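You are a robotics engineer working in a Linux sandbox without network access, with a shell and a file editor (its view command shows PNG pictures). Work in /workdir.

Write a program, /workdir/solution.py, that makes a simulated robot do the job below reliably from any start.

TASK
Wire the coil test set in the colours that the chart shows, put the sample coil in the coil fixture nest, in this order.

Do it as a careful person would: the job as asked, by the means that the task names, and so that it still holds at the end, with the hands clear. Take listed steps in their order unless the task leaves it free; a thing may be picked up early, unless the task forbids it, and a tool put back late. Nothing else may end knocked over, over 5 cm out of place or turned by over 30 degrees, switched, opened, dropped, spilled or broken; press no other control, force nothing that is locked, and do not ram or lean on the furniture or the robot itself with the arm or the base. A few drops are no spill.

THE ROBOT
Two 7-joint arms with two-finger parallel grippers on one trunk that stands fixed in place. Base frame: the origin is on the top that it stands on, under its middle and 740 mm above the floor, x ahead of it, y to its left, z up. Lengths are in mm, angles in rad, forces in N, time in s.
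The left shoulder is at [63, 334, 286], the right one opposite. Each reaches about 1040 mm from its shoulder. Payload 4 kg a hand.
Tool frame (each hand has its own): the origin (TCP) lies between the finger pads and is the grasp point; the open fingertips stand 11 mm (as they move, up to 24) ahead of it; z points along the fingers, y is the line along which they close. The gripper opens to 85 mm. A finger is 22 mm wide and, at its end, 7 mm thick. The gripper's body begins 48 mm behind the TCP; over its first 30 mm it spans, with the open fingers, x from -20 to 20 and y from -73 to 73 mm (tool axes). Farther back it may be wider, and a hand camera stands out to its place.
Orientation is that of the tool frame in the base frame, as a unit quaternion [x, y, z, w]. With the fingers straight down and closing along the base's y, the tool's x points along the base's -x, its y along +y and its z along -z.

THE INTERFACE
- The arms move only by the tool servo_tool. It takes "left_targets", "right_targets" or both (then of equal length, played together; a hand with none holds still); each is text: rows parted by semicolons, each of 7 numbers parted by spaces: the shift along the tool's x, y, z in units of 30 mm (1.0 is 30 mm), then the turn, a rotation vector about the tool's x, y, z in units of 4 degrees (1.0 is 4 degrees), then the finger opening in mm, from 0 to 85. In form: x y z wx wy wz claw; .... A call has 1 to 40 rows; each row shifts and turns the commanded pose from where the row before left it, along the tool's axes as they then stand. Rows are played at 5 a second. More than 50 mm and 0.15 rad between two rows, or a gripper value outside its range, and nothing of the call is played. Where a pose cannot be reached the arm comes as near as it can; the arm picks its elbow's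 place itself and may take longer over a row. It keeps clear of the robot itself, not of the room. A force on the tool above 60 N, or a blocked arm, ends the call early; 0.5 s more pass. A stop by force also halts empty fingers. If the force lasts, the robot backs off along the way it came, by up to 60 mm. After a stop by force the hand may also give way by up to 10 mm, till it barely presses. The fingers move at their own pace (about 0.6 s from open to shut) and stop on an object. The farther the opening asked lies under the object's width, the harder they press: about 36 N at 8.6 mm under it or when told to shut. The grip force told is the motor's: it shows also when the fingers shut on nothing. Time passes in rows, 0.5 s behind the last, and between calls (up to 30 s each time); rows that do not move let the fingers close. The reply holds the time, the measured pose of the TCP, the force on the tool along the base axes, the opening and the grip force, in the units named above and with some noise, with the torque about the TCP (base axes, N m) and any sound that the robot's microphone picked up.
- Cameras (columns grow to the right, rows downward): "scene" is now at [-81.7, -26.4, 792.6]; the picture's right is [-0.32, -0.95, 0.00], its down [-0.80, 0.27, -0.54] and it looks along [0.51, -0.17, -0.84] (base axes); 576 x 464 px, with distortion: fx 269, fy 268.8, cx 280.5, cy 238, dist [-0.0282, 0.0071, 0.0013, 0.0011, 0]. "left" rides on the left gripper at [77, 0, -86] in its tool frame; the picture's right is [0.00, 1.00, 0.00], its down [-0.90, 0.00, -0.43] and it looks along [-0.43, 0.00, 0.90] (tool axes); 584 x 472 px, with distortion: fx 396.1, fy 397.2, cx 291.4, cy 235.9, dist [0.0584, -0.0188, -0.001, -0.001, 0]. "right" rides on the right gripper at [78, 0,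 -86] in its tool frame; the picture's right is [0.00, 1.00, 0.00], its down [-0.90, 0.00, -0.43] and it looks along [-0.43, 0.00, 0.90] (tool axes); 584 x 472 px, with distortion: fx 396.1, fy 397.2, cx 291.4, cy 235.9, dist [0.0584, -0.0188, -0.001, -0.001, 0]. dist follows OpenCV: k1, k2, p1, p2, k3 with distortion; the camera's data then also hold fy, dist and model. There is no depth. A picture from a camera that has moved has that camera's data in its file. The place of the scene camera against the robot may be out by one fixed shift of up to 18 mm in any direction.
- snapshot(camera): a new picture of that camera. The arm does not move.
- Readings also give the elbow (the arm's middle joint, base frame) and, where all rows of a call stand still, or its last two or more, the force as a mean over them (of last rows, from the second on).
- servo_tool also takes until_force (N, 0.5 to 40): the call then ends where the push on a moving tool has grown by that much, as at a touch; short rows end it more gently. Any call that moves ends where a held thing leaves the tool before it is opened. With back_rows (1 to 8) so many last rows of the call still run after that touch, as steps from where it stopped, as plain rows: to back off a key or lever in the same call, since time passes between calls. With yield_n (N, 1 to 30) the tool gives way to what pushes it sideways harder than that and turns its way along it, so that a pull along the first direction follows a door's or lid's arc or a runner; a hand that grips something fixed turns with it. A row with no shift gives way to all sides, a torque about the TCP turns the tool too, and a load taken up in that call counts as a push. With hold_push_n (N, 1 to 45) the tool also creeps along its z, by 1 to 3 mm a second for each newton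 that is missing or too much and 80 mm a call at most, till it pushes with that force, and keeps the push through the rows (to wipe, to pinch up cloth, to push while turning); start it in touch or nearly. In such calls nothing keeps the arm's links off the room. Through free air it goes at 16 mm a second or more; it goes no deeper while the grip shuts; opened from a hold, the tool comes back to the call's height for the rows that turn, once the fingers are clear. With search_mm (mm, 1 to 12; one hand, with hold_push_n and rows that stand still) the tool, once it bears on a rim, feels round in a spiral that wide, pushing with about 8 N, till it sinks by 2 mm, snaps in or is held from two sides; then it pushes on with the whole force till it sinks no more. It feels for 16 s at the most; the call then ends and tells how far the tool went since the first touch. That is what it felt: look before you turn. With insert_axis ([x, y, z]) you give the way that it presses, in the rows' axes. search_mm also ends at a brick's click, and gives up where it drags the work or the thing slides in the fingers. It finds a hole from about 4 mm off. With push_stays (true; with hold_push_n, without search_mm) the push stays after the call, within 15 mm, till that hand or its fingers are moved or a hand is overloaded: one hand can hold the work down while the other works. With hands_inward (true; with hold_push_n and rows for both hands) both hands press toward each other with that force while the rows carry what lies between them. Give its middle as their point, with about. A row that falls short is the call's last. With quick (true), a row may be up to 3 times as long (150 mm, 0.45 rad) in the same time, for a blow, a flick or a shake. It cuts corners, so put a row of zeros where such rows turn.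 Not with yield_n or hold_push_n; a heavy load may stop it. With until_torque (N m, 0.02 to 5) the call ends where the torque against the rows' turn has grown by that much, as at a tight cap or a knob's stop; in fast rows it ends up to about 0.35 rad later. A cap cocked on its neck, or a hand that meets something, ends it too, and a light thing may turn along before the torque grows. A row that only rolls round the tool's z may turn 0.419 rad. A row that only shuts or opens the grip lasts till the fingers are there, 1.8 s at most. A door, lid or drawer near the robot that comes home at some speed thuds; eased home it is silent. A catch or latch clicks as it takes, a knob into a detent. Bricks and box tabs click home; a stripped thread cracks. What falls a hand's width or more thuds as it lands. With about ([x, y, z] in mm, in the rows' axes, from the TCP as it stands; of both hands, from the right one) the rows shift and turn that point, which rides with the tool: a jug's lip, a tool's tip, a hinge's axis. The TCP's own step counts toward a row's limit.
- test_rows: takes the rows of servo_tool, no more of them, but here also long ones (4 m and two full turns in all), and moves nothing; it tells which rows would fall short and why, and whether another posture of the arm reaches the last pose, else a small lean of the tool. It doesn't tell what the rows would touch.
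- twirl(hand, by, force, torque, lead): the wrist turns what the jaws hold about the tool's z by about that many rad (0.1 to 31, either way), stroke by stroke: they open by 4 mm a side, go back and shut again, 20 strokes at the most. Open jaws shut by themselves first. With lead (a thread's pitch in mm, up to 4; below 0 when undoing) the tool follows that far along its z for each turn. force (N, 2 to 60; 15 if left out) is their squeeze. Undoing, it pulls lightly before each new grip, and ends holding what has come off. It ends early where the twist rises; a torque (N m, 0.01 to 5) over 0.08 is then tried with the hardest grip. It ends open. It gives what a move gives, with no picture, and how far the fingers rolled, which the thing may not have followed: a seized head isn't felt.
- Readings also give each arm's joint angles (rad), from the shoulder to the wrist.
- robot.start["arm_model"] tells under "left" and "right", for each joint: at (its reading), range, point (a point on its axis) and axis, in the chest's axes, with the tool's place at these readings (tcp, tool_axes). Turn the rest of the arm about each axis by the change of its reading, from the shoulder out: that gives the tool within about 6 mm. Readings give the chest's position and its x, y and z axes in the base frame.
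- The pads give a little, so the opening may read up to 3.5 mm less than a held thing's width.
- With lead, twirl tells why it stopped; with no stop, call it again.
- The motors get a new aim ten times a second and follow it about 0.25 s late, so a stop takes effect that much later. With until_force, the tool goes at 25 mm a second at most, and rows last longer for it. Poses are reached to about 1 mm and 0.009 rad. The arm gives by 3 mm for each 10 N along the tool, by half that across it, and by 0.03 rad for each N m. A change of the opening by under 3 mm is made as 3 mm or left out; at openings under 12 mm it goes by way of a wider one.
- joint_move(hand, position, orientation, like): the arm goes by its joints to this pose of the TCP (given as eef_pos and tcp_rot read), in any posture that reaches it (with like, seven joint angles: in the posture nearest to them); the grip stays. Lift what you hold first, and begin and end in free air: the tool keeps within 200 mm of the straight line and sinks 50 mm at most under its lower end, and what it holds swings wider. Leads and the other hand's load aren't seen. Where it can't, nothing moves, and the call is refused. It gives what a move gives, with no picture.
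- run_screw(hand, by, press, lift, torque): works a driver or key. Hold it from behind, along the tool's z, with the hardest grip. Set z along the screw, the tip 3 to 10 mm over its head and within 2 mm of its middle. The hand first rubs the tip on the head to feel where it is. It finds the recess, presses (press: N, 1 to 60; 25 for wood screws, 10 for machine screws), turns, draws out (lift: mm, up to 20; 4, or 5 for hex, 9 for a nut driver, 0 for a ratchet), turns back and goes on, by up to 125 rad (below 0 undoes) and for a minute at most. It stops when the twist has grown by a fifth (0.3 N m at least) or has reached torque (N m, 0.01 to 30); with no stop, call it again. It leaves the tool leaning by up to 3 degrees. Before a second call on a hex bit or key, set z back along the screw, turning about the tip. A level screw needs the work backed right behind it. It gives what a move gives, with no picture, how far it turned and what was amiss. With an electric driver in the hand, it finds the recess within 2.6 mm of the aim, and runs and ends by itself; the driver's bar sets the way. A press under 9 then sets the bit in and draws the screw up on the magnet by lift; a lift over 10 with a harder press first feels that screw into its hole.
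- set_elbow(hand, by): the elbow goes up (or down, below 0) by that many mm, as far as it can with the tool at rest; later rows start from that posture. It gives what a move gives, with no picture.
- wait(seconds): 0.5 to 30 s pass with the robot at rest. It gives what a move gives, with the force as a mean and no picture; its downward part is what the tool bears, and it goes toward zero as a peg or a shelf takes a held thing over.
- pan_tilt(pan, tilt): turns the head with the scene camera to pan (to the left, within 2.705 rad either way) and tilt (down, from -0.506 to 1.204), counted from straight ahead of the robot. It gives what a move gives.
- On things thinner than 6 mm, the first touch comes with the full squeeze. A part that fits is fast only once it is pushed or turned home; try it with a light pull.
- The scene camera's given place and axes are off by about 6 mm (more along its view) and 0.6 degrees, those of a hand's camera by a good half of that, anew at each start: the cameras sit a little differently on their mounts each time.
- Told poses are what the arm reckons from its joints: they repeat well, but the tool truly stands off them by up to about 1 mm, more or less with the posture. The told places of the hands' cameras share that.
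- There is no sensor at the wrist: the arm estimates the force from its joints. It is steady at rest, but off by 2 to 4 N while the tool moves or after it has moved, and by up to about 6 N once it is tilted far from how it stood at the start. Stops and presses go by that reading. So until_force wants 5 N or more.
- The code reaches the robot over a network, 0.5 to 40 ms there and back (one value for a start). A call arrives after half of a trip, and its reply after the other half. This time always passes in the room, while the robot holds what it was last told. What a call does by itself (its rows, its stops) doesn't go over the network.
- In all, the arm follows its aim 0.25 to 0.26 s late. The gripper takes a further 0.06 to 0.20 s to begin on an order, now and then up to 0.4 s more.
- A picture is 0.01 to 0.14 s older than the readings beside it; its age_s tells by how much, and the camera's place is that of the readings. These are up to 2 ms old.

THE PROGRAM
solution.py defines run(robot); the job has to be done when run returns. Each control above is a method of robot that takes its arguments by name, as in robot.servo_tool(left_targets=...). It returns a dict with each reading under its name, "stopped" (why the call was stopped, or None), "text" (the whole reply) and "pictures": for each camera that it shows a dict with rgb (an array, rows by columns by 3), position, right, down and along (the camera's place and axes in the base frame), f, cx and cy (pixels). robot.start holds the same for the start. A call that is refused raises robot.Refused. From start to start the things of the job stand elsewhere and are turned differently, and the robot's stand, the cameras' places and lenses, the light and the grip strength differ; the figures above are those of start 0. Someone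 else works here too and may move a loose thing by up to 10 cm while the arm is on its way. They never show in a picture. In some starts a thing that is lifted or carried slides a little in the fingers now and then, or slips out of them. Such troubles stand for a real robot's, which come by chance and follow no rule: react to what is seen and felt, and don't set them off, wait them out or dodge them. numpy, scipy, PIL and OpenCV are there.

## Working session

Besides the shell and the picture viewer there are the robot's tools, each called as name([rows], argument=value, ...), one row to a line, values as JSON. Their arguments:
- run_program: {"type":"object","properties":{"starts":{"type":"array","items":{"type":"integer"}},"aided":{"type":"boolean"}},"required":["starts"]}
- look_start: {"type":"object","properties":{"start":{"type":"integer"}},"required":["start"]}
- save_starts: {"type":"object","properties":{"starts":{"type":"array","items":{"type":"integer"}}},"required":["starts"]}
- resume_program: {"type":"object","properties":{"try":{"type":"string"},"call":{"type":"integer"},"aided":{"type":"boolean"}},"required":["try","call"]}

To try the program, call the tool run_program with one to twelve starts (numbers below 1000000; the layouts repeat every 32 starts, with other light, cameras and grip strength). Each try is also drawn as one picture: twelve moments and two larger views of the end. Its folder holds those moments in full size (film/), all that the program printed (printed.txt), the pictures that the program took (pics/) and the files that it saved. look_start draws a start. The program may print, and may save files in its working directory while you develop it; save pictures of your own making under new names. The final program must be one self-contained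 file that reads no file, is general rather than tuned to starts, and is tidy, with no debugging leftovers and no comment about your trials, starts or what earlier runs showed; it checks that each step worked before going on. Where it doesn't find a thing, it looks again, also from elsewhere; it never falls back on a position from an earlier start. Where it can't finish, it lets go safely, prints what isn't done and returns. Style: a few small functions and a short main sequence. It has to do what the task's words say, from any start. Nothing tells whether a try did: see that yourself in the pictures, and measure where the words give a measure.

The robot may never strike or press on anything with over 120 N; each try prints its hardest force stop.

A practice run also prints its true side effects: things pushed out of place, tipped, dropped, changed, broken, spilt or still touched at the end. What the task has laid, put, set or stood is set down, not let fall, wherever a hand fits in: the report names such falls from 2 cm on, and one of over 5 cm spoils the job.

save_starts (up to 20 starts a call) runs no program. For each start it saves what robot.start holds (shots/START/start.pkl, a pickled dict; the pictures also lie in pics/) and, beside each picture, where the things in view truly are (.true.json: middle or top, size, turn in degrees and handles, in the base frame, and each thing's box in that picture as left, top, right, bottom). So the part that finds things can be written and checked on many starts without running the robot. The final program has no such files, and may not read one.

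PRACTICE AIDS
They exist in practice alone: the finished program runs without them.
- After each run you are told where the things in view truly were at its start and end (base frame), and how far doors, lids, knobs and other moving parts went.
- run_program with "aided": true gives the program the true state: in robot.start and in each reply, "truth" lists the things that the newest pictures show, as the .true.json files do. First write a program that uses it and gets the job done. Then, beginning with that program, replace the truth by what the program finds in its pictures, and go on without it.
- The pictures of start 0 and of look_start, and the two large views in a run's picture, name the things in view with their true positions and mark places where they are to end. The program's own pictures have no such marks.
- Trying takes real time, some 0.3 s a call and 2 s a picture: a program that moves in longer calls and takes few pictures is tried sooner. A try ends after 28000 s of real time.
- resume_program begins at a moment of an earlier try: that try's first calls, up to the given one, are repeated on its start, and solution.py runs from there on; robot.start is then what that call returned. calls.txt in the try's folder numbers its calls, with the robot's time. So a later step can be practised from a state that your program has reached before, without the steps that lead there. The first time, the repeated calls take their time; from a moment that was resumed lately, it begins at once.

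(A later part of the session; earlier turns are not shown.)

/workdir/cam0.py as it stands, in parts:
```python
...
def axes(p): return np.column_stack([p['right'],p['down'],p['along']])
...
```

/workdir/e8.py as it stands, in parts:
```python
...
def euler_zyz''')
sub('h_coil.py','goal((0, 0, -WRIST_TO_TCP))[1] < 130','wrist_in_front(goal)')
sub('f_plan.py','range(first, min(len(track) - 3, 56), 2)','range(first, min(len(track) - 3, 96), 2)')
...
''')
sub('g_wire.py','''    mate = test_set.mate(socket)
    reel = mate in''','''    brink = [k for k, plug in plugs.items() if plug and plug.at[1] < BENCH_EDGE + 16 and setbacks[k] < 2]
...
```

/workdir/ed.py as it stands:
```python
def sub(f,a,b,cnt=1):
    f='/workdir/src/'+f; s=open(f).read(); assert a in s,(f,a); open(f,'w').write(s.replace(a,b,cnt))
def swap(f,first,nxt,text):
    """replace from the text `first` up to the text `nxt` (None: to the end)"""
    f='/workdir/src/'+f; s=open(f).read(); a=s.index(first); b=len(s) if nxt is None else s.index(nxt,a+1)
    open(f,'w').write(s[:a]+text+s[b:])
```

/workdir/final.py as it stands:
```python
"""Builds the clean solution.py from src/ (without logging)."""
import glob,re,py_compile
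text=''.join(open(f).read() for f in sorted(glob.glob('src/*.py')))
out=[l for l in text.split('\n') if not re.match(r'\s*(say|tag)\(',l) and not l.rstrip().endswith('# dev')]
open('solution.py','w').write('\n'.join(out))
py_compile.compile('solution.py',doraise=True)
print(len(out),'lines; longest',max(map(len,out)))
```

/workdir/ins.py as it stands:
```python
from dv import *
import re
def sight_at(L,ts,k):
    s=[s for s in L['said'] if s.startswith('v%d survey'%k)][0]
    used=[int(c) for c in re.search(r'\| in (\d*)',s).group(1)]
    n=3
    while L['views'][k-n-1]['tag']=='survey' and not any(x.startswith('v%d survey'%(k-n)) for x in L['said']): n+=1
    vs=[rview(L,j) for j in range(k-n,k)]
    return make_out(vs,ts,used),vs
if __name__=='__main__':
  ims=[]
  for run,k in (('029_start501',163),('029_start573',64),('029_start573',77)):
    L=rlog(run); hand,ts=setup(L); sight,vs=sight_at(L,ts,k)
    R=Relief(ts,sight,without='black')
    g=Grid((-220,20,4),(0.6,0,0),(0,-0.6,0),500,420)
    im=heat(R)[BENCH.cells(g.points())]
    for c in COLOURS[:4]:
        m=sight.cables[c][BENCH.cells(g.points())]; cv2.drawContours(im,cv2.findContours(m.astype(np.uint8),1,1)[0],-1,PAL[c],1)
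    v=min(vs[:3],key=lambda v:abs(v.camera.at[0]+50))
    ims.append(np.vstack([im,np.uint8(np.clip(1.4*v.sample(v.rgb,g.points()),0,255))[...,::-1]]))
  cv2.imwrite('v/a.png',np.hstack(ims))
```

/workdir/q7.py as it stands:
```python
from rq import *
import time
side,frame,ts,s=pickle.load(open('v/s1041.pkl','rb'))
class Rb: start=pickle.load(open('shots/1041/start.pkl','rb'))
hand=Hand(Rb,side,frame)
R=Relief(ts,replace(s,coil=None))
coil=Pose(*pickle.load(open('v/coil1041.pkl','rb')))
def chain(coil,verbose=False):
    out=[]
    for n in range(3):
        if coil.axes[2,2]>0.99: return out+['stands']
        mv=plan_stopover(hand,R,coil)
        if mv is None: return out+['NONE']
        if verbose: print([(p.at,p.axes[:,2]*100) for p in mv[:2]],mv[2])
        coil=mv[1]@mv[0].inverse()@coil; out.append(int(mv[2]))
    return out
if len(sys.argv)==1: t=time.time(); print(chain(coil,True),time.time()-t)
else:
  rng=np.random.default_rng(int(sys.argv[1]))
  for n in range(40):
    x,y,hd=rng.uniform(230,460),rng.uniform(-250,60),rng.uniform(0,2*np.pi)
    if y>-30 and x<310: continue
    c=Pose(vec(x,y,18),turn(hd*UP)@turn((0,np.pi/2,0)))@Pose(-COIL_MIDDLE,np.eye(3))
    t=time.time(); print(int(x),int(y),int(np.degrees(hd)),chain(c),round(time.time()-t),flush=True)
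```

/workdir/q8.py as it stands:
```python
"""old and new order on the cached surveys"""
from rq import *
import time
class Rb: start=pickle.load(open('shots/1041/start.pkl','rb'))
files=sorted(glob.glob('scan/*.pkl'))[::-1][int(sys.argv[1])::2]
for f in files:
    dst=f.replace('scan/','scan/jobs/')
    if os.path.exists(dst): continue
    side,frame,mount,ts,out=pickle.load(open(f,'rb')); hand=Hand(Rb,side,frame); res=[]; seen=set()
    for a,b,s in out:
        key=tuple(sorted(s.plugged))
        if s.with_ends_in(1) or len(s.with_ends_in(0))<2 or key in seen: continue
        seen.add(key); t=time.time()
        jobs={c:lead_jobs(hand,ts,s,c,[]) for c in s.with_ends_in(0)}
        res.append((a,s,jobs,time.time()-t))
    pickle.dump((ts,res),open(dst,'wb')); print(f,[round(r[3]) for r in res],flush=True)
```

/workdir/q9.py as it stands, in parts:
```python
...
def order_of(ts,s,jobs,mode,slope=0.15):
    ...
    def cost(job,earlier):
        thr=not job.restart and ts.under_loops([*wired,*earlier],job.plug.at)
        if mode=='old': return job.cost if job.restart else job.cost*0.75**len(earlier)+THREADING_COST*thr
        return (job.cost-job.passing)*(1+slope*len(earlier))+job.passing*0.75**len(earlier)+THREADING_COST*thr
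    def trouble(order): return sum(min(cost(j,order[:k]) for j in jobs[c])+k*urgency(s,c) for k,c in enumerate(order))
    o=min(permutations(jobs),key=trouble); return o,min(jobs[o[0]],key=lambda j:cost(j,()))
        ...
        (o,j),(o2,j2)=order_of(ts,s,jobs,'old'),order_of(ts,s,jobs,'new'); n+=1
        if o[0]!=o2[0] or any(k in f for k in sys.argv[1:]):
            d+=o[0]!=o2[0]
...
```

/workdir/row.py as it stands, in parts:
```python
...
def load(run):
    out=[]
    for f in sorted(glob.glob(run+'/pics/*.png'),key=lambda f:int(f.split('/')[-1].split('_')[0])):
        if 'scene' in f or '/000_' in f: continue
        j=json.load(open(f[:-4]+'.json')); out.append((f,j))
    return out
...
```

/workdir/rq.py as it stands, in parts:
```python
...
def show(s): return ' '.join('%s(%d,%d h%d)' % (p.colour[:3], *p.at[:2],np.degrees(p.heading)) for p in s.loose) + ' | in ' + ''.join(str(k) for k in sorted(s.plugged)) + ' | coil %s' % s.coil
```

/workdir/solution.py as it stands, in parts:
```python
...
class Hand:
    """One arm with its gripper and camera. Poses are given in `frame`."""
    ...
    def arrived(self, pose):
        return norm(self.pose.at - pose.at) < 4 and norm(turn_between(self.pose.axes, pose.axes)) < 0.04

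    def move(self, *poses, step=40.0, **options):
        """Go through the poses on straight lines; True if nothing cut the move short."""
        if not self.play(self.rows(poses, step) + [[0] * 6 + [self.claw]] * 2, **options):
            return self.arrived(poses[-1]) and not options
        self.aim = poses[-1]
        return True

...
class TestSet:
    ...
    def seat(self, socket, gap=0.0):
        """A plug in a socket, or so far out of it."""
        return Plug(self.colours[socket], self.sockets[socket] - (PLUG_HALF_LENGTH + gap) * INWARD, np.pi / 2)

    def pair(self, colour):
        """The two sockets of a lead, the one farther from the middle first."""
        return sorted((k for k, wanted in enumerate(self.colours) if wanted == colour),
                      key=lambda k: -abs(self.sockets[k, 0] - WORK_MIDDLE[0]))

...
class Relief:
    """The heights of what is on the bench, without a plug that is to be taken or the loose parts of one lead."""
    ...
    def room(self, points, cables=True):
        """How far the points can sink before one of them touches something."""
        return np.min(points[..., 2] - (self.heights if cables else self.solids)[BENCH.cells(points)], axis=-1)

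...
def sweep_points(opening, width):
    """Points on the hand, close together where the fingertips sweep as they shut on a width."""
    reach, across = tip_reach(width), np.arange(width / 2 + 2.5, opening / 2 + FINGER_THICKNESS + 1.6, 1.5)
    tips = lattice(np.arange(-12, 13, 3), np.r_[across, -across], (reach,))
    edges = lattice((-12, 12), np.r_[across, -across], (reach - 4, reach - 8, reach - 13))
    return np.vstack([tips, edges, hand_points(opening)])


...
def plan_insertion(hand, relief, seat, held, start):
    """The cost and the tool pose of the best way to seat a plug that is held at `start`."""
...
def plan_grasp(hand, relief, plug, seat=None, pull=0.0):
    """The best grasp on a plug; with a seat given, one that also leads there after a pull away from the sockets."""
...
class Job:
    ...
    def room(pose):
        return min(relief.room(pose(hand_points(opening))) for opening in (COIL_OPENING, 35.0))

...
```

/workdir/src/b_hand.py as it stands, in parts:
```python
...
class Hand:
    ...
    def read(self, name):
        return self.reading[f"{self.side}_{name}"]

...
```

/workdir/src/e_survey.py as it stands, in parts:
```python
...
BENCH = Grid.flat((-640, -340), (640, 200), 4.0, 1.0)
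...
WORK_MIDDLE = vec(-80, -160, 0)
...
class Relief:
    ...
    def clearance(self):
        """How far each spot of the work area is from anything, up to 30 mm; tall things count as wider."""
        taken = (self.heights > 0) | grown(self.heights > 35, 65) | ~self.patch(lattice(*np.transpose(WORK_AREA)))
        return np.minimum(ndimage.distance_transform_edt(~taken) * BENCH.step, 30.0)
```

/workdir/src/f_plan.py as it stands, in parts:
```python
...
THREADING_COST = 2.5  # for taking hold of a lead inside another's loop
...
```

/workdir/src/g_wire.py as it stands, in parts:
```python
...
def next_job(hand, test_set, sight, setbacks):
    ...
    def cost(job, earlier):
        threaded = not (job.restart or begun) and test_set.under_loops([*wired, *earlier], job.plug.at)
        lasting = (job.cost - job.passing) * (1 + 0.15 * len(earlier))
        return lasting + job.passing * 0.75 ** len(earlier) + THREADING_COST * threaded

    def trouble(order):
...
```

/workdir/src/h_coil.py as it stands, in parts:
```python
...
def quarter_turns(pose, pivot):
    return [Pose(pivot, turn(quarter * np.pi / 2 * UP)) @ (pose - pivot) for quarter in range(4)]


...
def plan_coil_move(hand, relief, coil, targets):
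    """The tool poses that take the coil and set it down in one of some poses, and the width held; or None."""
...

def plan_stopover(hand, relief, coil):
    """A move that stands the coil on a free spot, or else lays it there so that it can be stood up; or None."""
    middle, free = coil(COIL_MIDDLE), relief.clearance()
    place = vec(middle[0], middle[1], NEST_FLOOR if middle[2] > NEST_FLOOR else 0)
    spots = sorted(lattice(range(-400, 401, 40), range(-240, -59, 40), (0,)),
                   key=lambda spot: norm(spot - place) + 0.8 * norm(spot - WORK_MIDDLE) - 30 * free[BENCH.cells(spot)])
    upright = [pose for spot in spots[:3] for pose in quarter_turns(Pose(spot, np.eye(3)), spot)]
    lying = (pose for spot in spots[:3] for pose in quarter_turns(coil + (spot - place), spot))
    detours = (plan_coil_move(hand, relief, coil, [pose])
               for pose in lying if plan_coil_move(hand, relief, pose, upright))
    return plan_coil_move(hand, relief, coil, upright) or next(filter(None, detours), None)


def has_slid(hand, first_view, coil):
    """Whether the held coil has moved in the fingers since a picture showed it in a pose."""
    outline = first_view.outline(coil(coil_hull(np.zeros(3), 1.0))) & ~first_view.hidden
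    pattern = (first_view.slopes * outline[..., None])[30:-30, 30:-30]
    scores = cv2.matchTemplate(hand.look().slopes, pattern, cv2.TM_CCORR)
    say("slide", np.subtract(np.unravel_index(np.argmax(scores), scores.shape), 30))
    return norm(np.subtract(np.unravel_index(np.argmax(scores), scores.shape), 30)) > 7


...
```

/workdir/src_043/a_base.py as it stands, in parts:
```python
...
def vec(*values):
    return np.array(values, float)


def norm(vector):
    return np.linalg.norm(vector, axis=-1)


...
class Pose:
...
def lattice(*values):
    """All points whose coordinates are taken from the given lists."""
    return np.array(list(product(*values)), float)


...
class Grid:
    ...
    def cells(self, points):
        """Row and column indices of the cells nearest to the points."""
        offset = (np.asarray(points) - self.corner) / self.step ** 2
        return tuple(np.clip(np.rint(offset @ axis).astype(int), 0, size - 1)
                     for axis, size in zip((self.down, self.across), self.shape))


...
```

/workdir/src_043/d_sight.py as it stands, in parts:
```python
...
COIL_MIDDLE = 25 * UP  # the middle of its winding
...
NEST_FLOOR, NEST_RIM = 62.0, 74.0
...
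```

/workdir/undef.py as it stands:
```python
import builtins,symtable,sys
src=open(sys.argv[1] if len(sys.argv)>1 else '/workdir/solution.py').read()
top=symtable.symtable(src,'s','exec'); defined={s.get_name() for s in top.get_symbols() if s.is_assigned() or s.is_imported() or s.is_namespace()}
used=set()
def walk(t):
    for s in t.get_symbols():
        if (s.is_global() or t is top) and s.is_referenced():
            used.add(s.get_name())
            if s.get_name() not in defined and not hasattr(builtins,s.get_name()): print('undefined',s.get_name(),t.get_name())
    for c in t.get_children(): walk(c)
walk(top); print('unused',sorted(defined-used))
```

```bash
cd /workdir && python3 - <<'EOF'
s=open('q9.py').read()
s=s.replace("        return (job.cost-job.passing)*(1+slope*len(earlier))+job.passing*0.75**len(earlier)+THREADING_COST*thr\n","        own=job.cost-job.passing*(1-0.75**len(earlier))+THREADING_COST*thr\n        return own+0.3*len(earlier)*max(own-1.5,0)\n")
s=s.replace("if o[0]!=o2[0] or any(k in f for k in sys.argv[1:]):","if a<16 and (o!=o2) or any(k in f for k in sys.argv[1:]):")
open('q9.py','w').write(s)
EOF
sleep 100; python3 q9.py 1039 1040
```

```text
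030_start1000 11 old yel bla gre blu red 0.4 | new bla yel gre blu red 1.3 
       red u0.0 (-236,-222)1.2/1.2,(292,-190)0.9/0.9  yel u0.4 (-394,-146)1.7/1.7,(123,-57)0.4/0.1  gre u0.0 (-305,-176)0.9/0.9,(214,-130)0.0/0.0  blu u0.6 (-296,-32)3.0/3.0,(230,-44)1.5/1.5  bla u0.4 (-400,-61)2.8/2.8,(112,-172)1.3/1.3
030_start1002 11 old blu gre yel bla red 0.2 | new red gre bla blu yel 0.9 
       red u0.0 (-407,-164)3.0/3.0,(117,-232)0.9/0.9  yel u0.0 (-224,-166)1.8/0.1,(301,-178)0.0/0.0  gre u0.5 (140,-46)1.4/0.5,(-387,-68)1.4/1.4  blu u0.5 (-263,-99)0.2/0.2,(260,-49)0.6/0.6  bla u0.0 (-297,-205)1.8/1.8,(229,-205)1.3/1.3
030_start1003 11 old yel gre blu bla red 0.2 | new gre blu yel red bla 0.0 
       red u0.0 (-314,-236)1.7/1.7,(210,-218)0.9/0.9  yel u0.4 (-217,-61)0.2/0.2,(310,-70)0.4/0.4  gre u0.0 (-396,-142)1.7/1.7,(132,-116)0.0/0.0  blu u0.7 (-257,-26)3.0/3.0,(268,-22)3.0/3.0  bla u0.0 (-266,-190)1.7/1.7,(259,-187)1.3/1.3
030_start1004 13 old yel gre blu bla red 0.5 | new yel bla gre blu red 0.5 
       red u0.0 (-198,-242)1.0/1.0,(318,-120)2.1/2.1  yel u0.5 (-410,-158)2.3/2.3,(107,-52)0.5/0.2  gre u0.7 (-240,-26)3.0/3.0,(290,-42)1.1/1.1  blu u0.2 (-237,-90)0.1/0.1,(294,-80)0.0/0.0  bla u0.0 (-315,-211)2.8/2.8,(178,-193)1.3/1.3
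030_start1006 11 old yel blu gre bla red 0.0 | new yel blu gre red bla 0.0 
       red u0.0 (-390,-137)3.0/3.0,(123,-244)1.3/0.9  yel u0.0 (-286,-240)1.0/1.0,(223,-112)0.0/0.0  gre u0.0 (-182,-105)0.0/0.0,(341,-175)3.0/3.0  blu u0.3 (-315,-83)0.7/0.7,(210,-66)0.0/0.0  bla u0.0 (-226,-189)1.5/1.5,(300,-215)1.3/1.3
030_start1008 11 old blu gre yel red bla 0.1 | new yel bla blu gre red 0.0 
       red u0.0 (-229,-250)1.2/1.2,(300,-248)0.9/0.9  yel u0.0 (-279,-160)0.5/0.5,(242,-184)0.0/0.0  gre u0.1 (-222,-122)1.6/0.1,(304,-92)0.0/0.0  blu u0.8 (-173,-60)0.1/0.1,(350,11)0.4/0.4  bla u0.0 (-374,-137)2.8/2.8,(138,-203)1.3/1.3
030_start1009 11 old yel gre blu bla red 0.2 | new yel gre bla blu red 0.2 
       red u0.0 (-245,-226)1.2/1.2,(280,-216)0.9/0.9  yel u0.8 (-202,-8)3.0/3.0,(299,-100)0.2/0.2  gre u0.7 (-373,-120)1.6/1.6,(144,-28)3.0/3.0  blu u0.3 (-299,-80)0.3/0.3,(224,-72)0.0/0.0  bla u0.0 (-281,-190)1.7/1.7,(242,-182)1.3/1.3
030_start1010 11 old yel gre blu bla red 0.7 | new yel bla gre blu red 0.7 
       red u0.0 (-199,-246)1.0/1.0,(328,-256)3.0/3.0  yel u0.6 (-366,-40)3.0/3.0,(159,-48)0.7/0.4  gre u0.5 (-201,-106)0.1/0.1,(321,-45)1.1/1.1  blu u0.3 (-289,-76)0.3/0.3,(234,-96)0.0/0.0  bla u0.0 (-325,-201)2.8/2.8,(202,-204)1.3/1.3
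030_start1011 11 old blu bla gre yel red 1.5 | new bla red yel blu gre 1.3 
       red u0.0 (-409,-164)3.0/3.0,(112,-246)0.9/0.9  yel u0.0 (-295,-220)0.6/0.6,(229,-207)0.2/0.2  gre u0.0 (-287,-166)3.0/0.4,(240,-160)0.0/0.0  blu u0.7 (-379,-26)3.0/3.0,(147,-38)1.5/1.5  bla u0.4 (-231,-99)1.3/1.3,(296,-56)1.7/1.7
031_start1012 11 old gre blu yel red bla 0.0 | new red bla gre yel blu 1.0 
       red u0.8 (-209,-10)3.0/3.0,(296,-146)1.0/1.0  yel u0.0 (-304,-159)0.7/0.7,(222,-156)0.6/0.3  gre u0.0 (-302,-110)3.0/0.5,(222,-112)0.0/0.0  blu u0.6 (-285,-60)0.2/0.2,(241,-32)3.0/3.0  bla u0.4 (-415,-103)3.0/3.0,(105,-58)2.7/1.5
031_start1013 11 old blu gre yel bla red 0.0 | new red bla yel blu gre 1.0 
       red u0.0 (-313,-233)2.2/2.2,(212,-227)1.0/1.0  yel u0.0 (-293,-150)1.5/1.1,(226,-150)1.0/0.0  gre u0.0 (-215,-132)0.2/0.2,(305,-212)0.0/0.0  blu u0.2 (-318,-82)1.2/1.2,(208,-92)0.0/0.0  bla u0.0 (-292,-179)3.0/2.0,(228,-175)3.0/1.4
031_start1015 11 old gre blu yel red bla 0.0 | new yel bla gre blu red 0.3 
       red u0.0 (-390,-254)2.8/2.8,(138,-254)0.9/0.9  yel u0.0 (-260,-170)0.3/0.3,(266,-194)3.0/3.0  gre u0.0 (-375,-128)1.4/1.4,(152,-130)0.0/0.0  blu u0.3 (-326,-84)0.4/0.4,(199,-72)0.0/0.0  bla u0.0 (155,-202)2.6/1.2,(-369,-217)2.7/2.7
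031_start1016 11 old blu gre yel bla red 0.3 | new red bla gre yel blu 0.9 
       red u0.0 (-328,-252)2.3/2.3,(196,-233)0.9/0.9  yel u0.0 (-276,-152)0.6/0.6,(252,-168)0.0/0.0  gre u0.4 (-187,-54)0.8/0.0,(329,-156)0.1/0.1  blu u0.6 (-304,-38)3.0/3.0,(222,-50)0.3/0.3  bla u0.0 (-322,-195)2.8/2.8,(207,-200)1.3/1.3
031_start1018 11 old blu gre bla yel red 0.4 | new blu gre bla red yel 0.4 
       red u0.0 (-381,-217)1.8/1.8,(144,-248)0.6/0.6  yel u0.0 (-278,-168)1.9/0.2,(247,-218)0.1/0.1  gre u0.6 (-307,-154)3.0/0.2,(205,-38)3.0/3.0  blu u0.7 (141,-61)0.4/0.3,(-296,-28)3.0/2.5  bla u0.3 (-414,-83)2.2/2.2,(98,-66)1.4/0.9
031_start1019 11 old yel blu gre bla red 1.6 | new yel blu gre red bla 1.6 
       red u0.0 (-323,-240)1.6/1.6,(202,-230)0.9/0.9  yel u0.6 (-453,-56)2.9/2.9,(75,-38)1.6/1.6  gre u0.1 (-251,-100)0.1/0.1,(273,-156)3.0/3.0  blu u0.3 (-366,-67)3.0/0.8,(157,-92)0.0/0.0  bla u0.0 (-270,-188)1.7/1.7,(256,-196)1.3/1.3
031_start1020 11 old yel blu gre red bla 0.2 | new yel bla blu red gre 0.2 
       red u0.0 (-208,-244)1.0/1.0,(310,-178)0.9/0.9  yel u0.0 (-329,-148)1.2/1.2,(199,-149)0.2/0.2  gre u0.0 (-253,-122)0.2/0.2,(272,-117)0.0/0.0  blu u0.5 (-393,-78)1.5/1.5,(132,-46)0.5/0.5  bla u0.0 (-345,-181)2.8/2.8,(170,-244)1.3/1.3
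031_start1021 11 old gre blu yel red bla 0.0 | new gre yel blu red bla 0.0 
       red u0.0 (-237,-248)2.5/1.2,(282,-144)0.9/0.9  yel u0.0 (-321,-216)1.2/1.2,(191,-152)0.5/0.2  gre u0.0 (-339,-124)1.0/1.0,(189,-108)0.0/0.0  blu u0.3 (-307,-78)0.3/0.3,(222,-66)0.0/0.0  bla u0.0 (-275,-183)1.7/1.7,(243,-208)1.3/1.3
031_start1023 11 old red yel blu gre bla 0.8 | new red yel bla blu gre 0.8 
       red u0.7 (-227,-28)3.0/3.0,(260,-148)0.8/0.8  yel u0.6 (-420,-32)3.0/3.0,(105,-44)1.3/1.3  gre u0.0 (-235,-104)1.0/0.0,(280,-214)0.1/0.1  blu u0.2 (-374,-100)1.2/1.2,(154,-86)0.3/0.3  bla u0.0 (-391,-207)2.2/2.2,(135,-199)2.3/1.0
039_start1024 11 old gre blu yel bla red 0.4 | new gre bla blu red yel 0.4 
       red u0.0 (-210,-215)2.3/1.0,(318,-223)1.2/1.2  yel u0.0 (-226,-110)0.2/0.2,(298,-136)0.2/0.2  gre u0.7 (-437,-18)2.3/2.3,(72,-124)0.4/0.0  blu u0.4 (-301,-56)0.2/0.2,(224,-100)0.0/0.0  bla u0.0 (-338,-204)2.8/2.8,(195,-195)1.3/1.3
039_start1026 11 old blu gre bla yel red 0.1 | new gre red blu bla yel 3.0 
       red u0.0 (-303,-252)1.4/1.4,(220,-220)0.9/0.9  yel u0.0 (-255,-168)0.4/0.4,(270,-146)0.2/0.2  gre u0.7 (-284,-22)3.0/3.0,(242,-33)3.0/3.0  blu u0.1 (-372,-93)1.2/1.2,(149,-104)0.1/0.0  bla u0.3 (-250,-96)2.6/1.3,(272,-66)1.3/1.3
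039_start1027 11 old gre blu yel bla red 0.0 | new yel blu gre bla red 0.2 
       red u0.0 (-319,-242)1.6/1.6,(206,-222)0.9/0.9  yel u0.0 (-367,-150)1.4/1.4,(156,-150)0.2/0.2  gre u0.7 (-214,-121)0.0/0.0,(303,-19)1.2/1.2  blu u0.4 (-377,-64)0.9/0.9,(148,-72)0.5/0.0  bla u0.0 (-332,-199)2.1/2.1,(198,-180)1.3/1.3
039_start1029 11 old blu red yel gre bla 0.0 | new blu gre yel red bla 0.0 
       red u0.0 (-274,-246)1.2/1.2,(254,-254)0.9/0.9  yel u0.0 (-223,-131)1.6/0.3,(306,-128)1.3/1.3  gre u0.0 (-348,-119)1.3/1.3,(180,-118)0.4/0.0  blu u0.2 (-346,-84)0.9/0.9,(182,-82)0.0/0.0  bla u0.0 (-214,-192)1.3/1.3,(316,-210)1.3/1.3
039_start1030 11 old gre blu yel bla red 0.1 | new red gre blu yel bla 0.9 
       red u0.0 (-374,-254)2.8/2.8,(154,-248)0.9/0.9  yel u0.0 (-226,-136)0.2/0.2,(302,-154)0.2/0.2  gre u0.5 (-245,-58)0.1/0.1,(282,-49)0.7/0.7  blu u0.2 (-237,-100)0.1/0.1,(291,-80)0.1/0.1  bla u0.0 (-237,-177)1.4/1.4,(290,-197)1.3/1.3
039_start1032 11 old yel bla gre blu red 0.5 | new bla yel gre blu red 1.3 
       red u0.0 (-248,-224)1.2/1.2,(280,-190)0.9/0.9  yel u0.4 (-408,-148)2.0/2.0,(113,-55)0.5/0.2  gre u0.0 (-317,-176)0.9/0.9,(198,-130)0.0/0.0  blu u0.6 (-309,-34)3.0/3.0,(216,-44)1.5/1.5  bla u0.4 (-413,-63)2.8/2.8,(98,-172)1.3/1.3
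039_start1033 11 old yel blu gre bla red 0.2 | new bla yel blu gre red 2.6 
       red u0.2 (-204,-86)1.4/0.9,(320,-101)1.2/1.2  yel u0.0 (-298,-172)0.7/0.7,(227,-238)0.2/0.2  gre u0.0 (-291,-138)1.8/0.5,(236,-135)0.0/0.0  blu u0.6 (-334,-37)3.0/3.0,(190,-42)1.5/1.5  bla u0.5 (-408,-147)3.0/3.0,(109,-54)2.6/1.3
039_start1034 11 old gre blu yel bla red 0.7 | new red gre bla blu yel 0.9 
       red u0.0 (-435,-164)3.0/3.0,(88,-232)0.9/0.9  yel u0.0 (-252,-166)1.8/0.4,(276,-178)0.2/0.2  gre u0.5 (112,-46)0.7/0.4,(-416,-68)1.4/1.4  blu u0.5 (-290,-100)0.2/0.2,(236,-50)0.6/0.6  bla u0.0 (-325,-206)1.9/1.9,(201,-207)1.3/1.3
039_start1044 11 old gre blu yel red bla 0.0 | new red bla gre yel blu 1.0 
       red u0.8 (-188,-10)3.0/3.0,(318,-146)1.0/1.0  yel u0.0 (-282,-159)0.7/0.7,(243,-155)0.4/0.0  gre u0.0 (-280,-110)3.0/0.5,(246,-112)0.0/0.0  blu u0.6 (-262,-62)0.2/0.2,(262,-32)3.0/3.0  bla u0.4 (-393,-102)3.0/3.0,(129,-56)2.7/2.0
043_start1035 11 old yel gre blu bla red 0.2 | new gre blu yel red bla 0.0 
       red u0.0 (-331,-236)1.7/1.7,(194,-219)0.9/0.9  yel u0.4 (-234,-60)0.2/0.2,(294,-71)0.4/0.4  gre u0.0 (-412,-142)1.7/1.7,(113,-116)0.0/0.0  blu u0.7 (-274,-26)3.0/3.0,(252,-22)3.0/3.0  bla u0.0 (-282,-189)1.7/1.7,(244,-187)1.3/1.3
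043_start1036 11 old yel gre blu bla red 0.5 | new yel bla gre blu red 0.5 
       red u0.0 (-213,-241)0.9/0.9,(299,-121)1.6/1.6  yel u0.5 (88,-52)0.5/0.2,(-426,-160)2.2/2.2  gre u0.7 (-255,-26)3.0/3.0,(272,-42)1.1/1.1  blu u0.2 (-251,-90)0.1/0.1,(276,-80)0.0/0.0  bla u0.0 (-329,-211)2.8/2.8,(164,-193)1.3/1.3
043_start1038 11 old yel blu gre bla red 0.2 | new yel blu gre red bla 0.2 
       red u0.0 (-416,-136)3.0/3.0,(96,-242)1.4/0.9  yel u0.0 (-312,-241)1.0/1.0,(198,-114)0.2/0.2  gre u0.0 (-209,-104)0.0/0.0,(317,-177)3.0/3.0  blu u0.3 (-341,-82)0.7/0.7,(186,-66)0.0/0.0  bla u0.0 (-251,-188)1.5/1.5,(274,-217)1.2/1.2
043_start1039 11 old bla gre blu yel red 1.3 | new bla gre blu yel red 1.3 
       red u0.0 (-228,-244)2.3/1.0,(294,-166)0.9/0.9  yel u0.0 (-317,-240)0.9/0.9,(202,-160)0.2/0.2  gre u0.0 (-427,-130)1.9/1.9,(100,-106)0.0/0.0  blu u0.7 (-448,-34)2.5/2.5,(79,-26)3.0/3.0  bla u0.3 (-388,-68)2.0/2.0,(112,-202)1.3/1.3
043_start1039 21 old gre yel blu red 0.0 | new gre blu yel red 0.0 
       red u0.0 (-228,-244)2.3/1.0,(294,-166)0.9/0.9  yel u0.0 (-319,-240)1.0/1.0,(202,-160)0.2/0.2  gre u0.0 (-421,-154)2.1/2.1,(100,-106)0.0/0.0  blu u0.7 (-449,-34)2.1/2.1,(79,-25)3.0/3.0
043_start1039 31 old yel blu red 0.5 | new blu yel red 3.0 
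       red u0.0 (-228,-244)2.3/1.0,(294,-166)0.9/0.9  yel u0.0 (-318,-240)1.0/1.0,(202,-160)0.5/0.2  blu u0.7 (-448,-34)3.0/3.0,(78,-25)3.0/3.0
043_start1039 41 old blu red 2.5 | new blu red 2.5 
       red u0.0 (-228,-244)1.0/1.0,(294,-166)0.9/0.9  blu u0.7 (-448,-34)2.5/2.5,(81,-24)3.0/3.0
043_start1040 11 old blu gre yel red bla 0.1 | new yel bla blu gre red 0.0 
       red u0.0 (-227,-251)1.2/1.2,(300,-248)0.9/0.9  yel u0.0 (-278,-160)0.5/0.5,(242,-184)0.0/0.0  gre u0.1 (-222,-120)1.6/0.1,(305,-93)0.0/0.0  blu u0.8 (-172,-60)0.1/0.1,(351,11)0.4/0.4  bla u0.0 (-374,-137)2.8/2.8,(142,-204)1.3/1.3
043_start1040 21 old gre yel red bla 0.0 | new yel bla gre red 0.5 
       red u0.0 (-228,-251)1.2/1.2,(298,-248)0.9/0.9  yel u0.0 (-278,-160)0.5/0.5,(244,-184)0.1/0.1  gre u0.1 (-222,-122)1.6/0.1,(304,-94)0.0/0.0  bla u0.0 (-374,-137)2.8/2.8,(138,-206)1.3/1.3
043_start1040 31 old yel red bla 0.5 | new yel bla red 0.5 
       red u0.0 (-228,-251)1.2/1.2,(300,-248)0.9/0.9  yel u0.0 (-279,-160)0.5/0.5,(242,-184)0.0/0.0  bla u0.0 (-374,-137)2.8/2.8,(139,-206)2.6/2.6
043_start1040 41 old red bla 0.9 | new bla red 3.0 
       red u0.0 (-227,-251)1.2/1.2,(300,-248)0.9/0.9  bla u0.0 (-376,-137)3.0/3.0,(142,-216)3.0/3.0
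043_start1041 11 old yel gre blu bla red 0.0 | new yel gre bla blu red 0.0 
       red u0.0 (-240,-224)1.2/1.2,(288,-218)0.9/0.9  yel u0.8 (-195,-8)3.0/3.0,(306,-101)0.0/0.0  gre u0.7 (-368,-119)1.6/1.6,(154,-28)3.0/3.0  blu u0.3 (-292,-80)0.3/0.3,(228,-74)0.0/0.0  bla u0.0 (-276,-189)1.7/1.7,(248,-183)1.2/1.2
043_start1042 11 old yel gre blu bla red 0.8 | new yel bla gre blu red 0.8 
       red u0.0 (-208,-245)1.0/1.0,(320,-256)0.9/0.9  yel u0.6 (-376,-40)3.0/3.0,(152,-48)0.8/0.5  gre u0.5 (-210,-105)0.1/0.1,(313,-44)1.1/1.1  blu u0.3 (-298,-76)0.3/0.3,(223,-98)0.0/0.0  bla u0.0 (-334,-200)2.8/2.8,(192,-205)1.3/1.3
043_start1043 11 old blu bla gre yel red 1.5 | new bla red yel blu gre 1.3 
       red u0.0 (-418,-164)3.0/3.0,(101,-246)0.9/0.9  yel u0.0 (-305,-220)0.6/0.6,(218,-206)0.2/0.2  gre u0.0 (-298,-166)3.0/0.4,(230,-162)0.0/0.0  blu u0.7 (-389,-26)3.0/3.0,(137,-38)1.5/1.5  bla u0.4 (-241,-99)1.3/1.3,(285,-57)1.7/1.7
043_start1045 11 old blu gre yel bla red 0.0 | new red bla yel blu gre 1.0 
       red u0.0 (-338,-235)2.2/2.2,(188,-226)1.0/1.0  yel u0.0 (-319,-152)1.5/1.2,(202,-150)1.9/0.3  gre u0.0 (-239,-134)0.2/0.2,(281,-212)0.0/0.0  blu u0.2 (-344,-84)1.2/1.2,(182,-92)0.0/0.0  bla u0.0 (-315,-181)3.0/2.0,(204,-173)3.0/1.4
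188 23
```

```bash
cd /workdir && python3 - <<'EOF'
from ed import *
sub('g_wire.py','''        lasting = (job.cost - job.passing) * (1 + 0.15 * len(earlier))
        return lasting + job.passing * 0.75 ** len(earlier) + THREADING_COST * threaded
''','''        own = job.cost - job.passing * (1 - 0.75 ** len(earlier)) + THREADING_COST * threaded
        return own + 0.3 * len(earlier) * max(own - 1.5, 0)  # a hard job gets harder with each lead wired before it
''')
EOF
pgrep -f q8.py; (OMP_NUM_THREADS=1 timeout 500 python3 q7.py 1 > v/l1.txt 2>&1 &); OMP_NUM_THREADS=1 timeout 500 python3 q7.py 2 > v/l2.txt 2>&1; sleep 20; cat v/l1.txt v/l2.txt
```

```text
347 44 51 ['NONE'] 9
448 -153 152 [35, 'stands'] 0
420 -123 197 [35, 'stands'] 0
334 -208 145 [35, 'stands'] 0
276 -168 270 [42, 35, 'stands'] 4
294 -99 353 [42, 35, 'stands'] 4
451 -25 194 [35, 'stands'] 0
293 -200 349 [42, 35, 'stands'] 4
348 -214 224 [35, 'stands'] 0
408 -59 330 ['NONE'] 8
239 -86 165 [42, 35, 'stands'] 4
244 -51 306 ['NONE'] 10
366 -169 302 [42, 35, 'stands'] 6
347 -91 271 ['NONE'] 8
411 -190 288 ['NONE'] 8
274 -224 307 [42, 35, 'stands'] 5
428 21 169 [35, 'stands'] 0
293 -247 232 [35, 'stands'] 0
395 9 101 ['NONE'] 7
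279 -51 289 ['NONE'] 10
451 -203 173 [35, 'stands'] 0
435 -118 212 [35, 'stands'] 0
235 -41 330 ['NONE'] 10
420 24 237 [35, 35, 'stands'] 1
421 -230 297 [42, 35, 'stands'] 6
267 -133 114 [42, 35, 'stands'] 2
389 -194 142 [35, 'stands'] 0
231 -168 151 [35, 35, 'stands'] 2
254 -53 136 ['NONE'] 9
396 -47 155 [35, 'stands'] 0
429 -54 291 ['NONE'] 7
308 -81 70 [42, 35, 'stands'] 3
459 -174 92 ['NONE'] 6
246 -170 274 [35, 'stands'] 0
390 -210 135 [35, 'stands'] 0
326 -43 164 [35, 'stands'] 0
290 -157 293 [42, 35, 'stands'] 4
251 -63 262 ['NONE'] 9
273 -232 98 [42, 35, 'stands'] 6
381 -75 54 [42, 35, 'stands'] 2
329 -42 152 [42, 35, 35] 4
375 49 245 ['NONE'] 8
320 -191 124 [35, 'stands'] 0
347 26 279 [42, 35, 'stands'] 1
389 -216 37 [42, 35, 'stands'] 2
425 -50 146 ['NONE'] 8
348 -66 310 [42, 35, 'stands'] 4
330 26 220 ['NONE'] 10
420 -95 249 [42, 35, 'stands'] 4
307 -87 77 [42, 35, 'stands'] 3
253 -238 252 [35, 'stands'] 0
334 28 300 ['NONE'] 10
318 51 213 ['NONE'] 10
406 -123 70 [42, 35, 'stands'] 5
269 -193 217 [35, 'stands'] 0
255 -243 299 [42, 35, 'stands'] 3
252 -110 175 [42, 35, 'stands'] 2
372 -93 337 ['NONE'] 8
402 -71 222 [35, 'stands'] 0
346 49 81 [42, 35, 'stands'] 1
388 -77 15 ['NONE'] 7
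232 -158 3 [42, 35, 'stands'] 2
420 -215 20 ['NONE'] 8
455 -111 114 ['NONE'] 7
241 -129 131 ['NONE'] 10
350 -247 53 [42, 35, 'stands'] 3
278 -113 108 [42, 35, 'stands'] 5
371 -161 327 [42, 35, 'stands'] 4
451 -231 75 [42, 35, 'stands'] 6
359 -11 23 ['NONE'] 6
272 -108 240 [42, 35, 'stands'] 1
437 18 285 ['NONE'] 5
```

```bash
cd /workdir && python3 - <<'EOF'
from ed import *
swap('h_coil.py','def plan_stopover','def has_slid','''def free_spots(relief, near):
    """Some free spots on the bench, well apart from each other, the nearest to a place first."""
    free, spots = relief.clearance(), []
    for spot in sorted(lattice(range(-400, 401, 20), range(-240, -59, 20), (0,)),
                       key=lambda spot: norm(spot - near) - 30 * free[BENCH.cells(spot)]):
        if all(norm(spot - other) > 70 for other in spots):
            spots.append(spot)
    return spots[:3]


def plan_stopover(hand, relief, coil):
    """A move that stands the coil on a free spot, or else lays it there so that it can be stood up; or None."""
    middle = coil(COIL_MIDDLE)
    place = vec(middle[0], middle[1], NEST_FLOOR if middle[2] > NEST_FLOOR else 0)
    spots = free_spots(relief, place)[:2] + free_spots(relief, WORK_MIDDLE)
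    upright = [pose for spot in spots for pose in quarter_turns(Pose(spot, np.eye(3)), spot)]
    lying = (pose for spot in spots for pose in quarter_turns(coil + (spot - place), spot))
    detours = (plan_coil_move(hand, relief, coil, [pose])
               for pose in lying if plan_coil_move(hand, relief, pose, upright))
    return plan_coil_move(hand, relief, coil, upright) or next(filter(None, detours), None)


''')
EOF
python3 q7.py; (OMP_NUM_THREADS=1 timeout 500 python3 q7.py 1 > v/l1.txt 2>&1 &); OMP_NUM_THREADS=1 timeout 500 python3 q7.py 2 > v/l2.txt 2>&1; sleep 30; cat v/l1.txt v/l2.txt | wc -l; grep -h NONE v/l1.txt v/l2.txt; grep -hv "stands\|NONE" v/l1.txt v/l2.txt;  cat v/l1.txt v/l2.txt | awk '{print $NF}' | sort -n | tail -3
```

```text
[(array([370.5,  50.1,  28.7]), array([ 61.8, -17.7, -76.6])), (array([ 281.4, -109.8,   28.7]), array([ 17.7,  61.8, -76.6]))] 42.0
[(array([258.9, -93.8,  26.5]), array([ 61.4, -18. , -76.9])), (array([-171.6, -220. ,   47.1]), array([-76.6,   0. , -64.3]))] 35.0
[42, 35, 'stands'] 5.243641376495361
72
347 44 51 ['NONE'] 17
244 -51 306 ['NONE'] 14
279 -51 289 ['NONE'] 13
235 -41 330 ['NONE'] 15
254 -53 136 ['NONE'] 14
251 -63 262 ['NONE'] 17
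375 49 245 ['NONE'] 14
425 -50 146 ['NONE'] 14
330 26 220 ['NONE'] 13
334 28 300 ['NONE'] 12
318 51 213 ['NONE'] 12
252 -110 175 ['NONE'] 17
241 -129 131 ['NONE'] 14
359 -11 23 ['NONE'] 13
17
17
17
```

```bash
cd /workdir && python3 final.py && python3 undef.py; cp solution.py final_044.py; rm -rf src_044; cp -r src src_044; diff final_043.py final_044.py; cat smoke.py | head -30
```

```text
1872 lines; longest 120
unused ['run']
297c297,298
<         parts += [a + share * (b - a) for a, b in zip(sections, sections[1:]) for share in (0, 0.33, 0.67)]
---
>         parts += [(a + share * (b - a)) * (across, 1, 1)
>                   for a, b in zip(sections, sections[1:]) for share in (0, 0.33, 0.67) for across in (1, 0.33)]
940a942,945
>     def without_leads(self, colours):
>         return replace(self, loose=[plug for plug in self.loose if plug.colour not in colours],
>                        cables={colour: mask for colour, mask in self.cables.items() if colour not in colours})
> 
965a971,975
> def without_plugs(views, plugs, margin):
>     return [view.without(np.any([view.hidden] + [view.outline(plug_hull(plug, margin)) for plug in plugs], axis=0))
>             for view in views]
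> 
> 
1014c1024,1025
<         coil = next((at for at in (spot_winding(view, STANDING) for view in views) if at is not None), None)
---
>         bare = without_plugs(views, [test_set.seat(socket) for socket in used], 4)
>         coil = next((at for at in (spot_winding(view, STANDING) for view in bare) if at is not None), None)
1018,1019c1029
<     views = [view.without(np.any([view.hidden] + [view.outline(plug_hull(plug, 2)) for plug in plugged.values()], 0))
<              for view in views]
---
>     views = without_plugs(views, plugged.values(), 2)
1351c1361
<     best, points = (np.inf, None), hand_points(SHUT)
---
>     best, points = (np.inf, None), np.vstack([hand_points(SHUT) + (aside, 0, 0) for aside in (-4, 4)])
1381c1391
<     if hand.move(tool + 26 * slant / slant[2]):
---
>     if hand.move(tool + 26 * slant / slant[2], until_force=15):
1522,1523c1532,1533
<         if path:
<             way = way[-3:] if hang_free(hand, path) else None
---
>         if path and hang_free(hand, path):
>             way = way[-3:]
1594a1605
>     passing: float = 0.0  # the part of the cost that is due to other loose leads
1607a1619,1620
>     most = 2.0 if seated else 3.0  # what seems shut in from afar is still worth a close look
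>     cleared = sight.without_leads(set(sight.with_ends_in(0)) - {colour})
1610,1613c1623,1626
<             cost = plan_grasp(hand, Relief(test_set, sight, plug), plug, test_set.seat(socket)).cost
<             cost = min(cost, 2.0 if seated else 3.0)  # what seems shut in from afar is still worth a close look
<             cost += sum(1.8 for job in failed if norm(job.plug.at - plug.at) < 150)
<             jobs.append(Job(cost, colour, plug, socket))
---
>             now, later = (min(plan_grasp(hand, Relief(test_set, scene, plug), plug, test_set.seat(socket)).cost, most)
>                           for scene in (sight, cleared))
>             misses = sum(norm(job.plug.at - plug.at) < 150 for job in failed)
>             jobs.append(Job(now + 1.8 * misses, colour, plug, socket, passing=max(now - later, 0)))
1629,1631c1642,1644
<         if job.restart or begun:
<             return job.cost
<         return job.cost * 0.75 ** len(earlier) + THREADING_COST * test_set.under_loops([*wired, *earlier], job.plug.at)
---
>         threaded = not (job.restart or begun) and test_set.under_loops([*wired, *earlier], job.plug.at)
>         own = job.cost - job.passing * (1 - 0.75 ** len(earlier)) + THREADING_COST * threaded
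>         return own + 0.3 * len(earlier) * max(own - 1.5, 0)  # a hard job gets harder with each lead wired before it
1687c1700,1702
< COIL_WIDTHS, COIL_OPENING = (29.0, 38.0), 52.0
---
> COIL_WIDTH = 35.0
> COIL_LEAST = 29.0  # fingers that shut farther than this don't hold it
> COIL_SPARE = 17.0  # the fingers open so much wider than it
1713a1729,1739
> def coil_holds():
>     """Ways to hold the coil, by its top, its plate or end to end: cost, the tool in the coil's axes, and width."""
>     for lean, back, heading, flipped in product(range(0, 161, 10), (0, 11), range(0, 360, 15), (False, True)):
>         axes = attitude(np.radians(heading), np.radians(lean), 0.0, flipped)
>         height = COIL_GRIP if lean < 90 else COIL_PLATE
>         yield lean / 30 + back / 3, Pose(height * UP - back * axes[:, 2], axes), COIL_WIDTH
>     for back, heading, flipped in product((0, 7, 14), range(0, 360, 5), (False, True)):
>         axes = attitude(np.radians(heading), 0.0, np.pi / 2, flipped)
>         yield 6 + back / 3, Pose(COIL_HEIGHT / 2 * UP - back * axes[:, 2], axes), COIL_HEIGHT
> 
> 
1715,1717c1741,1743
<     """The tool poses that take the coil by its top or its plate and set it down in one of some poses, or None."""
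<     def room(pose):
<         return min(relief.room(pose(hand_points(opening))) for opening in (COIL_OPENING, 35.0))
---
>     """The tool poses that take the coil and set it down in one of some poses, and the width held; or None."""
>     def room(pose, width):
>         return min(relief.room(pose(hand_points(opening))) for opening in (width + COIL_SPARE, width))
1720,1722c1746
<     for lean, back, heading, flipped in product(range(0, 161, 10), (0, 11), range(0, 360, 15), (False, True)):
<         axes = attitude(np.radians(heading), np.radians(lean), 0.0, flipped)
<         held = Pose((COIL_GRIP if lean < 90 else COIL_PLATE) * UP - back * axes[:, 2], axes)
---
>     for cost, held, width in coil_holds():
1724,1725c1748,1749
<         cost = lean / 30 + back / 3 + max(4 - room(tool), 0) / 2
<         if cost >= best[0] or room(tool) < 0.5 or cost + hand.plan(tool)[0] >= best[0]:
---
>         cost += max(4 - room(tool, width), 0) / 2
>         if cost >= best[0] or room(tool, width) < 0.5 or cost + hand.plan(tool)[0] >= best[0]:
1730,1731c1754,1755
<             if total < best[0] and wrist_in_front(goal) and room(goal) > 0.5:
<                 best = total, (tool, goal)
---
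>             if total < best[0] and wrist_in_front(goal) and room(goal, width) > 0.5:
>                 best = total, (tool, goal, width)
1734a1759,1768
> def free_spots(relief, near):
>     """Some free spots on the bench, well apart from each other, the nearest to a place first."""
>     free, spots = relief.clearance(), []
>     for spot in sorted(lattice(range(-400, 401, 20), range(-240, -59, 20), (0,)),
>                        key=lambda spot: norm(spot - near) - 30 * free[BENCH.cells(spot)]):
>         if all(norm(spot - other) > 70 for other in spots):
>             spots.append(spot)
>     return spots[:3]
> 
> 
1737,1741c1771,1775
<     middle, free = coil(COIL_MIDDLE) * (1, 1, 0), relief.clearance()
<     spots = sorted(lattice(range(-400, 401, 40), range(-240, -59, 40), (0,)),
<                    key=lambda spot: norm(spot - middle) + 0.8 * norm(spot - WORK_MIDDLE) - 30 * free[BENCH.cells(spot)])
<     upright = [pose for spot in spots[:3] for pose in quarter_turns(Pose(spot, np.eye(3)), spot)]
<     lying = (pose for spot in spots[:3] for pose in quarter_turns(coil + (spot - middle), spot))
---
>     middle = coil(COIL_MIDDLE)
>     place = vec(middle[0], middle[1], NEST_FLOOR if middle[2] > NEST_FLOOR else 0)
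>     spots = free_spots(relief, place)[:2] + free_spots(relief, WORK_MIDDLE)
>     upright = [pose for spot in spots for pose in quarter_turns(Pose(spot, np.eye(3)), spot)]
>     lying = (pose for spot in spots for pose in quarter_turns(coil + (spot - place), spot))
1773c1807
<     if hand.width > COIL_WIDTHS[0]:
---
>     if hand.width > COIL_LEAST:
1786c1820,1821
<     if not pinch(hand, move[0], COIL_OPENING, COIL_WIDTHS):
---
>     tool, goal, width = move
>     if not pinch(hand, tool, width + COIL_SPARE, (COIL_LEAST, width + 3)):
1788,1791c1823,1826
<     seated = direct and seat_coil(hand, nest, coil, *move)
<     if not direct and hand.move(*coil_path(*move), until_force=12):
<         set_down(hand, move[1])
<     let_go(hand, COIL_OPENING)
---
>     seated = direct and seat_coil(hand, nest, coil, tool, goal)
>     if not direct and hand.move(*coil_path(tool, goal), until_force=12):
>         set_down(hand, goal)
>     let_go(hand, width + COIL_SPARE)
from dv import *
from ins import sight_at
for run,k,col,sock in (('029_start501',163,'black',4),('029_start564',164,'black',4),('029_start564',59,'black',0),('029_start553',39,'blue',9)):
    L=rlog(run); hand,ts=setup(L); t=time.time(); sight,vs=sight_at(L,ts,k)
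    print(run,k,[(p.colour,p.at) for p in sight.loose if p.colour==col],sorted(sight.plugged),round(time.time()-t,1))
    job=next_job(hand,ts,sight,[]); print('  job',job.cost,job.colour,job.socket,job.restart)
    if col in sight.with_ends_in(0):
        p=plan_hoist(hand,ts,sight,col,0); print('  hoist',p and (p[0].at,p[2][-1].at))
        print('  rake',[ (lambda s: s and s[0].at)(plan_rake(hand,Relief(ts,sight,without=col),tr)) for tr in cable_tracks(sight,col)])
    else:
        seated=[p for p in sight.plugged.values() if p.colour==col][0]
        g=plan_grasp(hand,Relief(ts,sight.unplugged(seated),without=col),seated,ts.seat(0),PULL+3); print('  unplug',g.cost,g.opening,g.tool and g.tool.axes[:,2]*100)
```

```bash
cd /workdir && python3 - <<'EOF'
from ed import *
sub('g_wire.py','''    if hand.move(tool + 26 * slant / slant[2], until_force=15):
''','''    close = tool + 26 * slant / slant[2]
    if hand.move(close, until_force=15) or hand.arrived(close):
''')
EOF
cat > q10.py <<'EOF'
from rq import *
import solution as S, final_043 as O
class Rb: start=pickle.load(open('shots/1041/start.pkl','rb'))
dense=S.hand_points
files=sorted(glob.glob('scan/0*.pkl'))[int(sys.argv[1])::4]; n=0
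for f in files:
    side,frame,mount,ts,out=pickle.load(open(f,'rb')); hand=Hand(Rb,side,frame)
    for a,b,s in out[::2]:
        for p in s.loose:
            free=[k for k in ts.pair(p.colour) if k not in s.plugged]
            if not free: continue
            cs=[]
            for hp in (O.hand_points,dense):
                S.hand_points=hp; S.sweep_points.cache_clear()
                cs.append(plan_grasp(hand,Relief(ts,s,p),p,ts.seat(free[0])).cost)
            n+=1
            if abs(min(cs[0],9)-min(cs[1],9))>0.1: print(f,a,p.colour,p.at,np.round(cs,2),flush=True)
print(n)
EOF
(OMP_NUM_THREADS=1 timeout 400 python3 q10.py 0 > v/l1.txt 2>&1 &); OMP_NUM_THREADS=1 timeout 400 python3 q10.py 1 > v/l2.txt 2>&1; sleep 15; cat v/l1.txt v/l2.txt
```

```text
scan/030_start1008.pkl 77 black [-376.5 -136.     6.5] [3.5 inf]
scan/031_start1020.pkl 51 black [-308.5 -178.     6.5] [2.8 inf]
241
scan/039_start1033.pkl 72 black [108.  -58.5   6.5] [1.6 1.8]
scan/039_start1033.pkl 87 black [107.5 -60.    6.5] [3.1 3.3]
scan/043_start1040.pkl 51 black [-374.5 -136.     6.5] [2.8 inf]
260
```

```bash
cd /workdir && cat > q11.py <<'EOF'
from rq import *
import solution as S, final_043 as O
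class Rb: start=pickle.load(open('shots/1041/start.pkl','rb'))
dense=S.hand_points
for f,at in (('scan/030_start1008.pkl',77),('scan/031_start1020.pkl',51),('scan/043_start1040.pkl',51)):
    side,frame,mount,ts,out=pickle.load(open(f,'rb')); hand=Hand(Rb,side,frame)
    s=[s for a,b,s in out if a==at][0]; p=min((p for p in s.loose if p.colour=='black'),key=lambda p:p.at[0])
    S.hand_points=O.hand_points; S.sweep_points.cache_clear()
    R=Relief(ts,s,p); g=plan_grasp(hand,R,p,ts.seat(0)); c,goal=plan_insertion(hand,R,ts.seat(0),g.held,g.tool)
    print(f,show(s),ts.sockets[:3,0]); print('  ',g.cost,g.opening,g.tool.at,g.tool.axes[:,2]*100,g.tool.axes[:,0]*100,'goal',goal.at,goal.axes[:,2]*100,c)
    for tool,hp,H in ((g.tool,dense(g.opening),R.heights),(goal,dense(24.),R.solids)):
        pts=tool(hp); room=pts[:,2]-H[BENCH.cells(pts)]
        for k in np.argsort(room)[:2]: print('     ',hp[k],pts[k],room[k].round(1))
EOF
python3 q11.py
```

```text
scan/030_start1008.pkl bla(-376,-136 h185) bla(110,-135 h50) | in 12356789 | coil [ 344. -156.    0.] [-356.5 -306.5 -196.5]
   3.503994110611241 34.0 [-367.6 -132.2   28.2] [-46.  -19.5 -86.6] [ 79.7  33.8 -50. ] goal [-343.7  -25.6   48.3] [-50.9  50.  -70.1] 1.8421388230416673
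      [ 11.  -24.5  23.2] [-379.1 -110.5    2.7] 2.7
      [ 11.  -17.   23.2] [-376.2 -117.4    2.7] 2.7
      [ -4.2 -32.6 -10. ] [-311.   -27.    37.8] 0.6
      [  4.4 -36.4 -14.1] [-308.4  -36.5   35. ] 1.3
scan/031_start1020.pkl bla(-308,-178 h205) bla(188,-247 h0) | in 12356789 | coil [ 364. -122.    0.] [-365.1 -315.  -205. ]
   2.7968434580073787 26.0 [-296.1 -172.2   28.2] [-45.3 -21.1 -86.6] [ 78.5  36.6 -50. ] goal [-352.3  -29.6   48.5] [-50.9  50.  -70.1] 1.8611106194173967
      [ 11.  -20.5  23.8] [-307.  -154.7    2.1] 2.1
      [ 11.  -13.   23.8] [-303.8 -161.5    2.1] 2.1
      [ -4.2 -32.6 -10. ] [-319.6  -31.    38. ] 0.6
      [  4.4 -36.4 -14.1] [-317.   -40.5   35.2] 1.3
scan/043_start1040.pkl bla(-374,-136 h185) bla(139,-216 h345) | in 12356789 | coil [ 344. -158.    0.] [-356.9 -306.8 -196.8]
   2.7938564871304017 26.0 [-360.9 -134.8   28.2] [-49.8  -4.4 -86.6] [ 86.3   7.5 -50. ] goal [-344.2  -29.6   47.5] [-50.9  50.  -70.1] 1.8581236485404196
      [ 11.  -20.5  23.8] [-365.1 -114.6    2.1] 2.1
      [ 11.  -13.   23.8] [-364.4 -122.1    2.1] 2.1
      [ -4.2 -32.6 -10. ] [-311.4  -31.    37.1] 0.6
      [  4.4 -36.4 -14.1] [-308.9  -40.5   34.2] 1.3
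```

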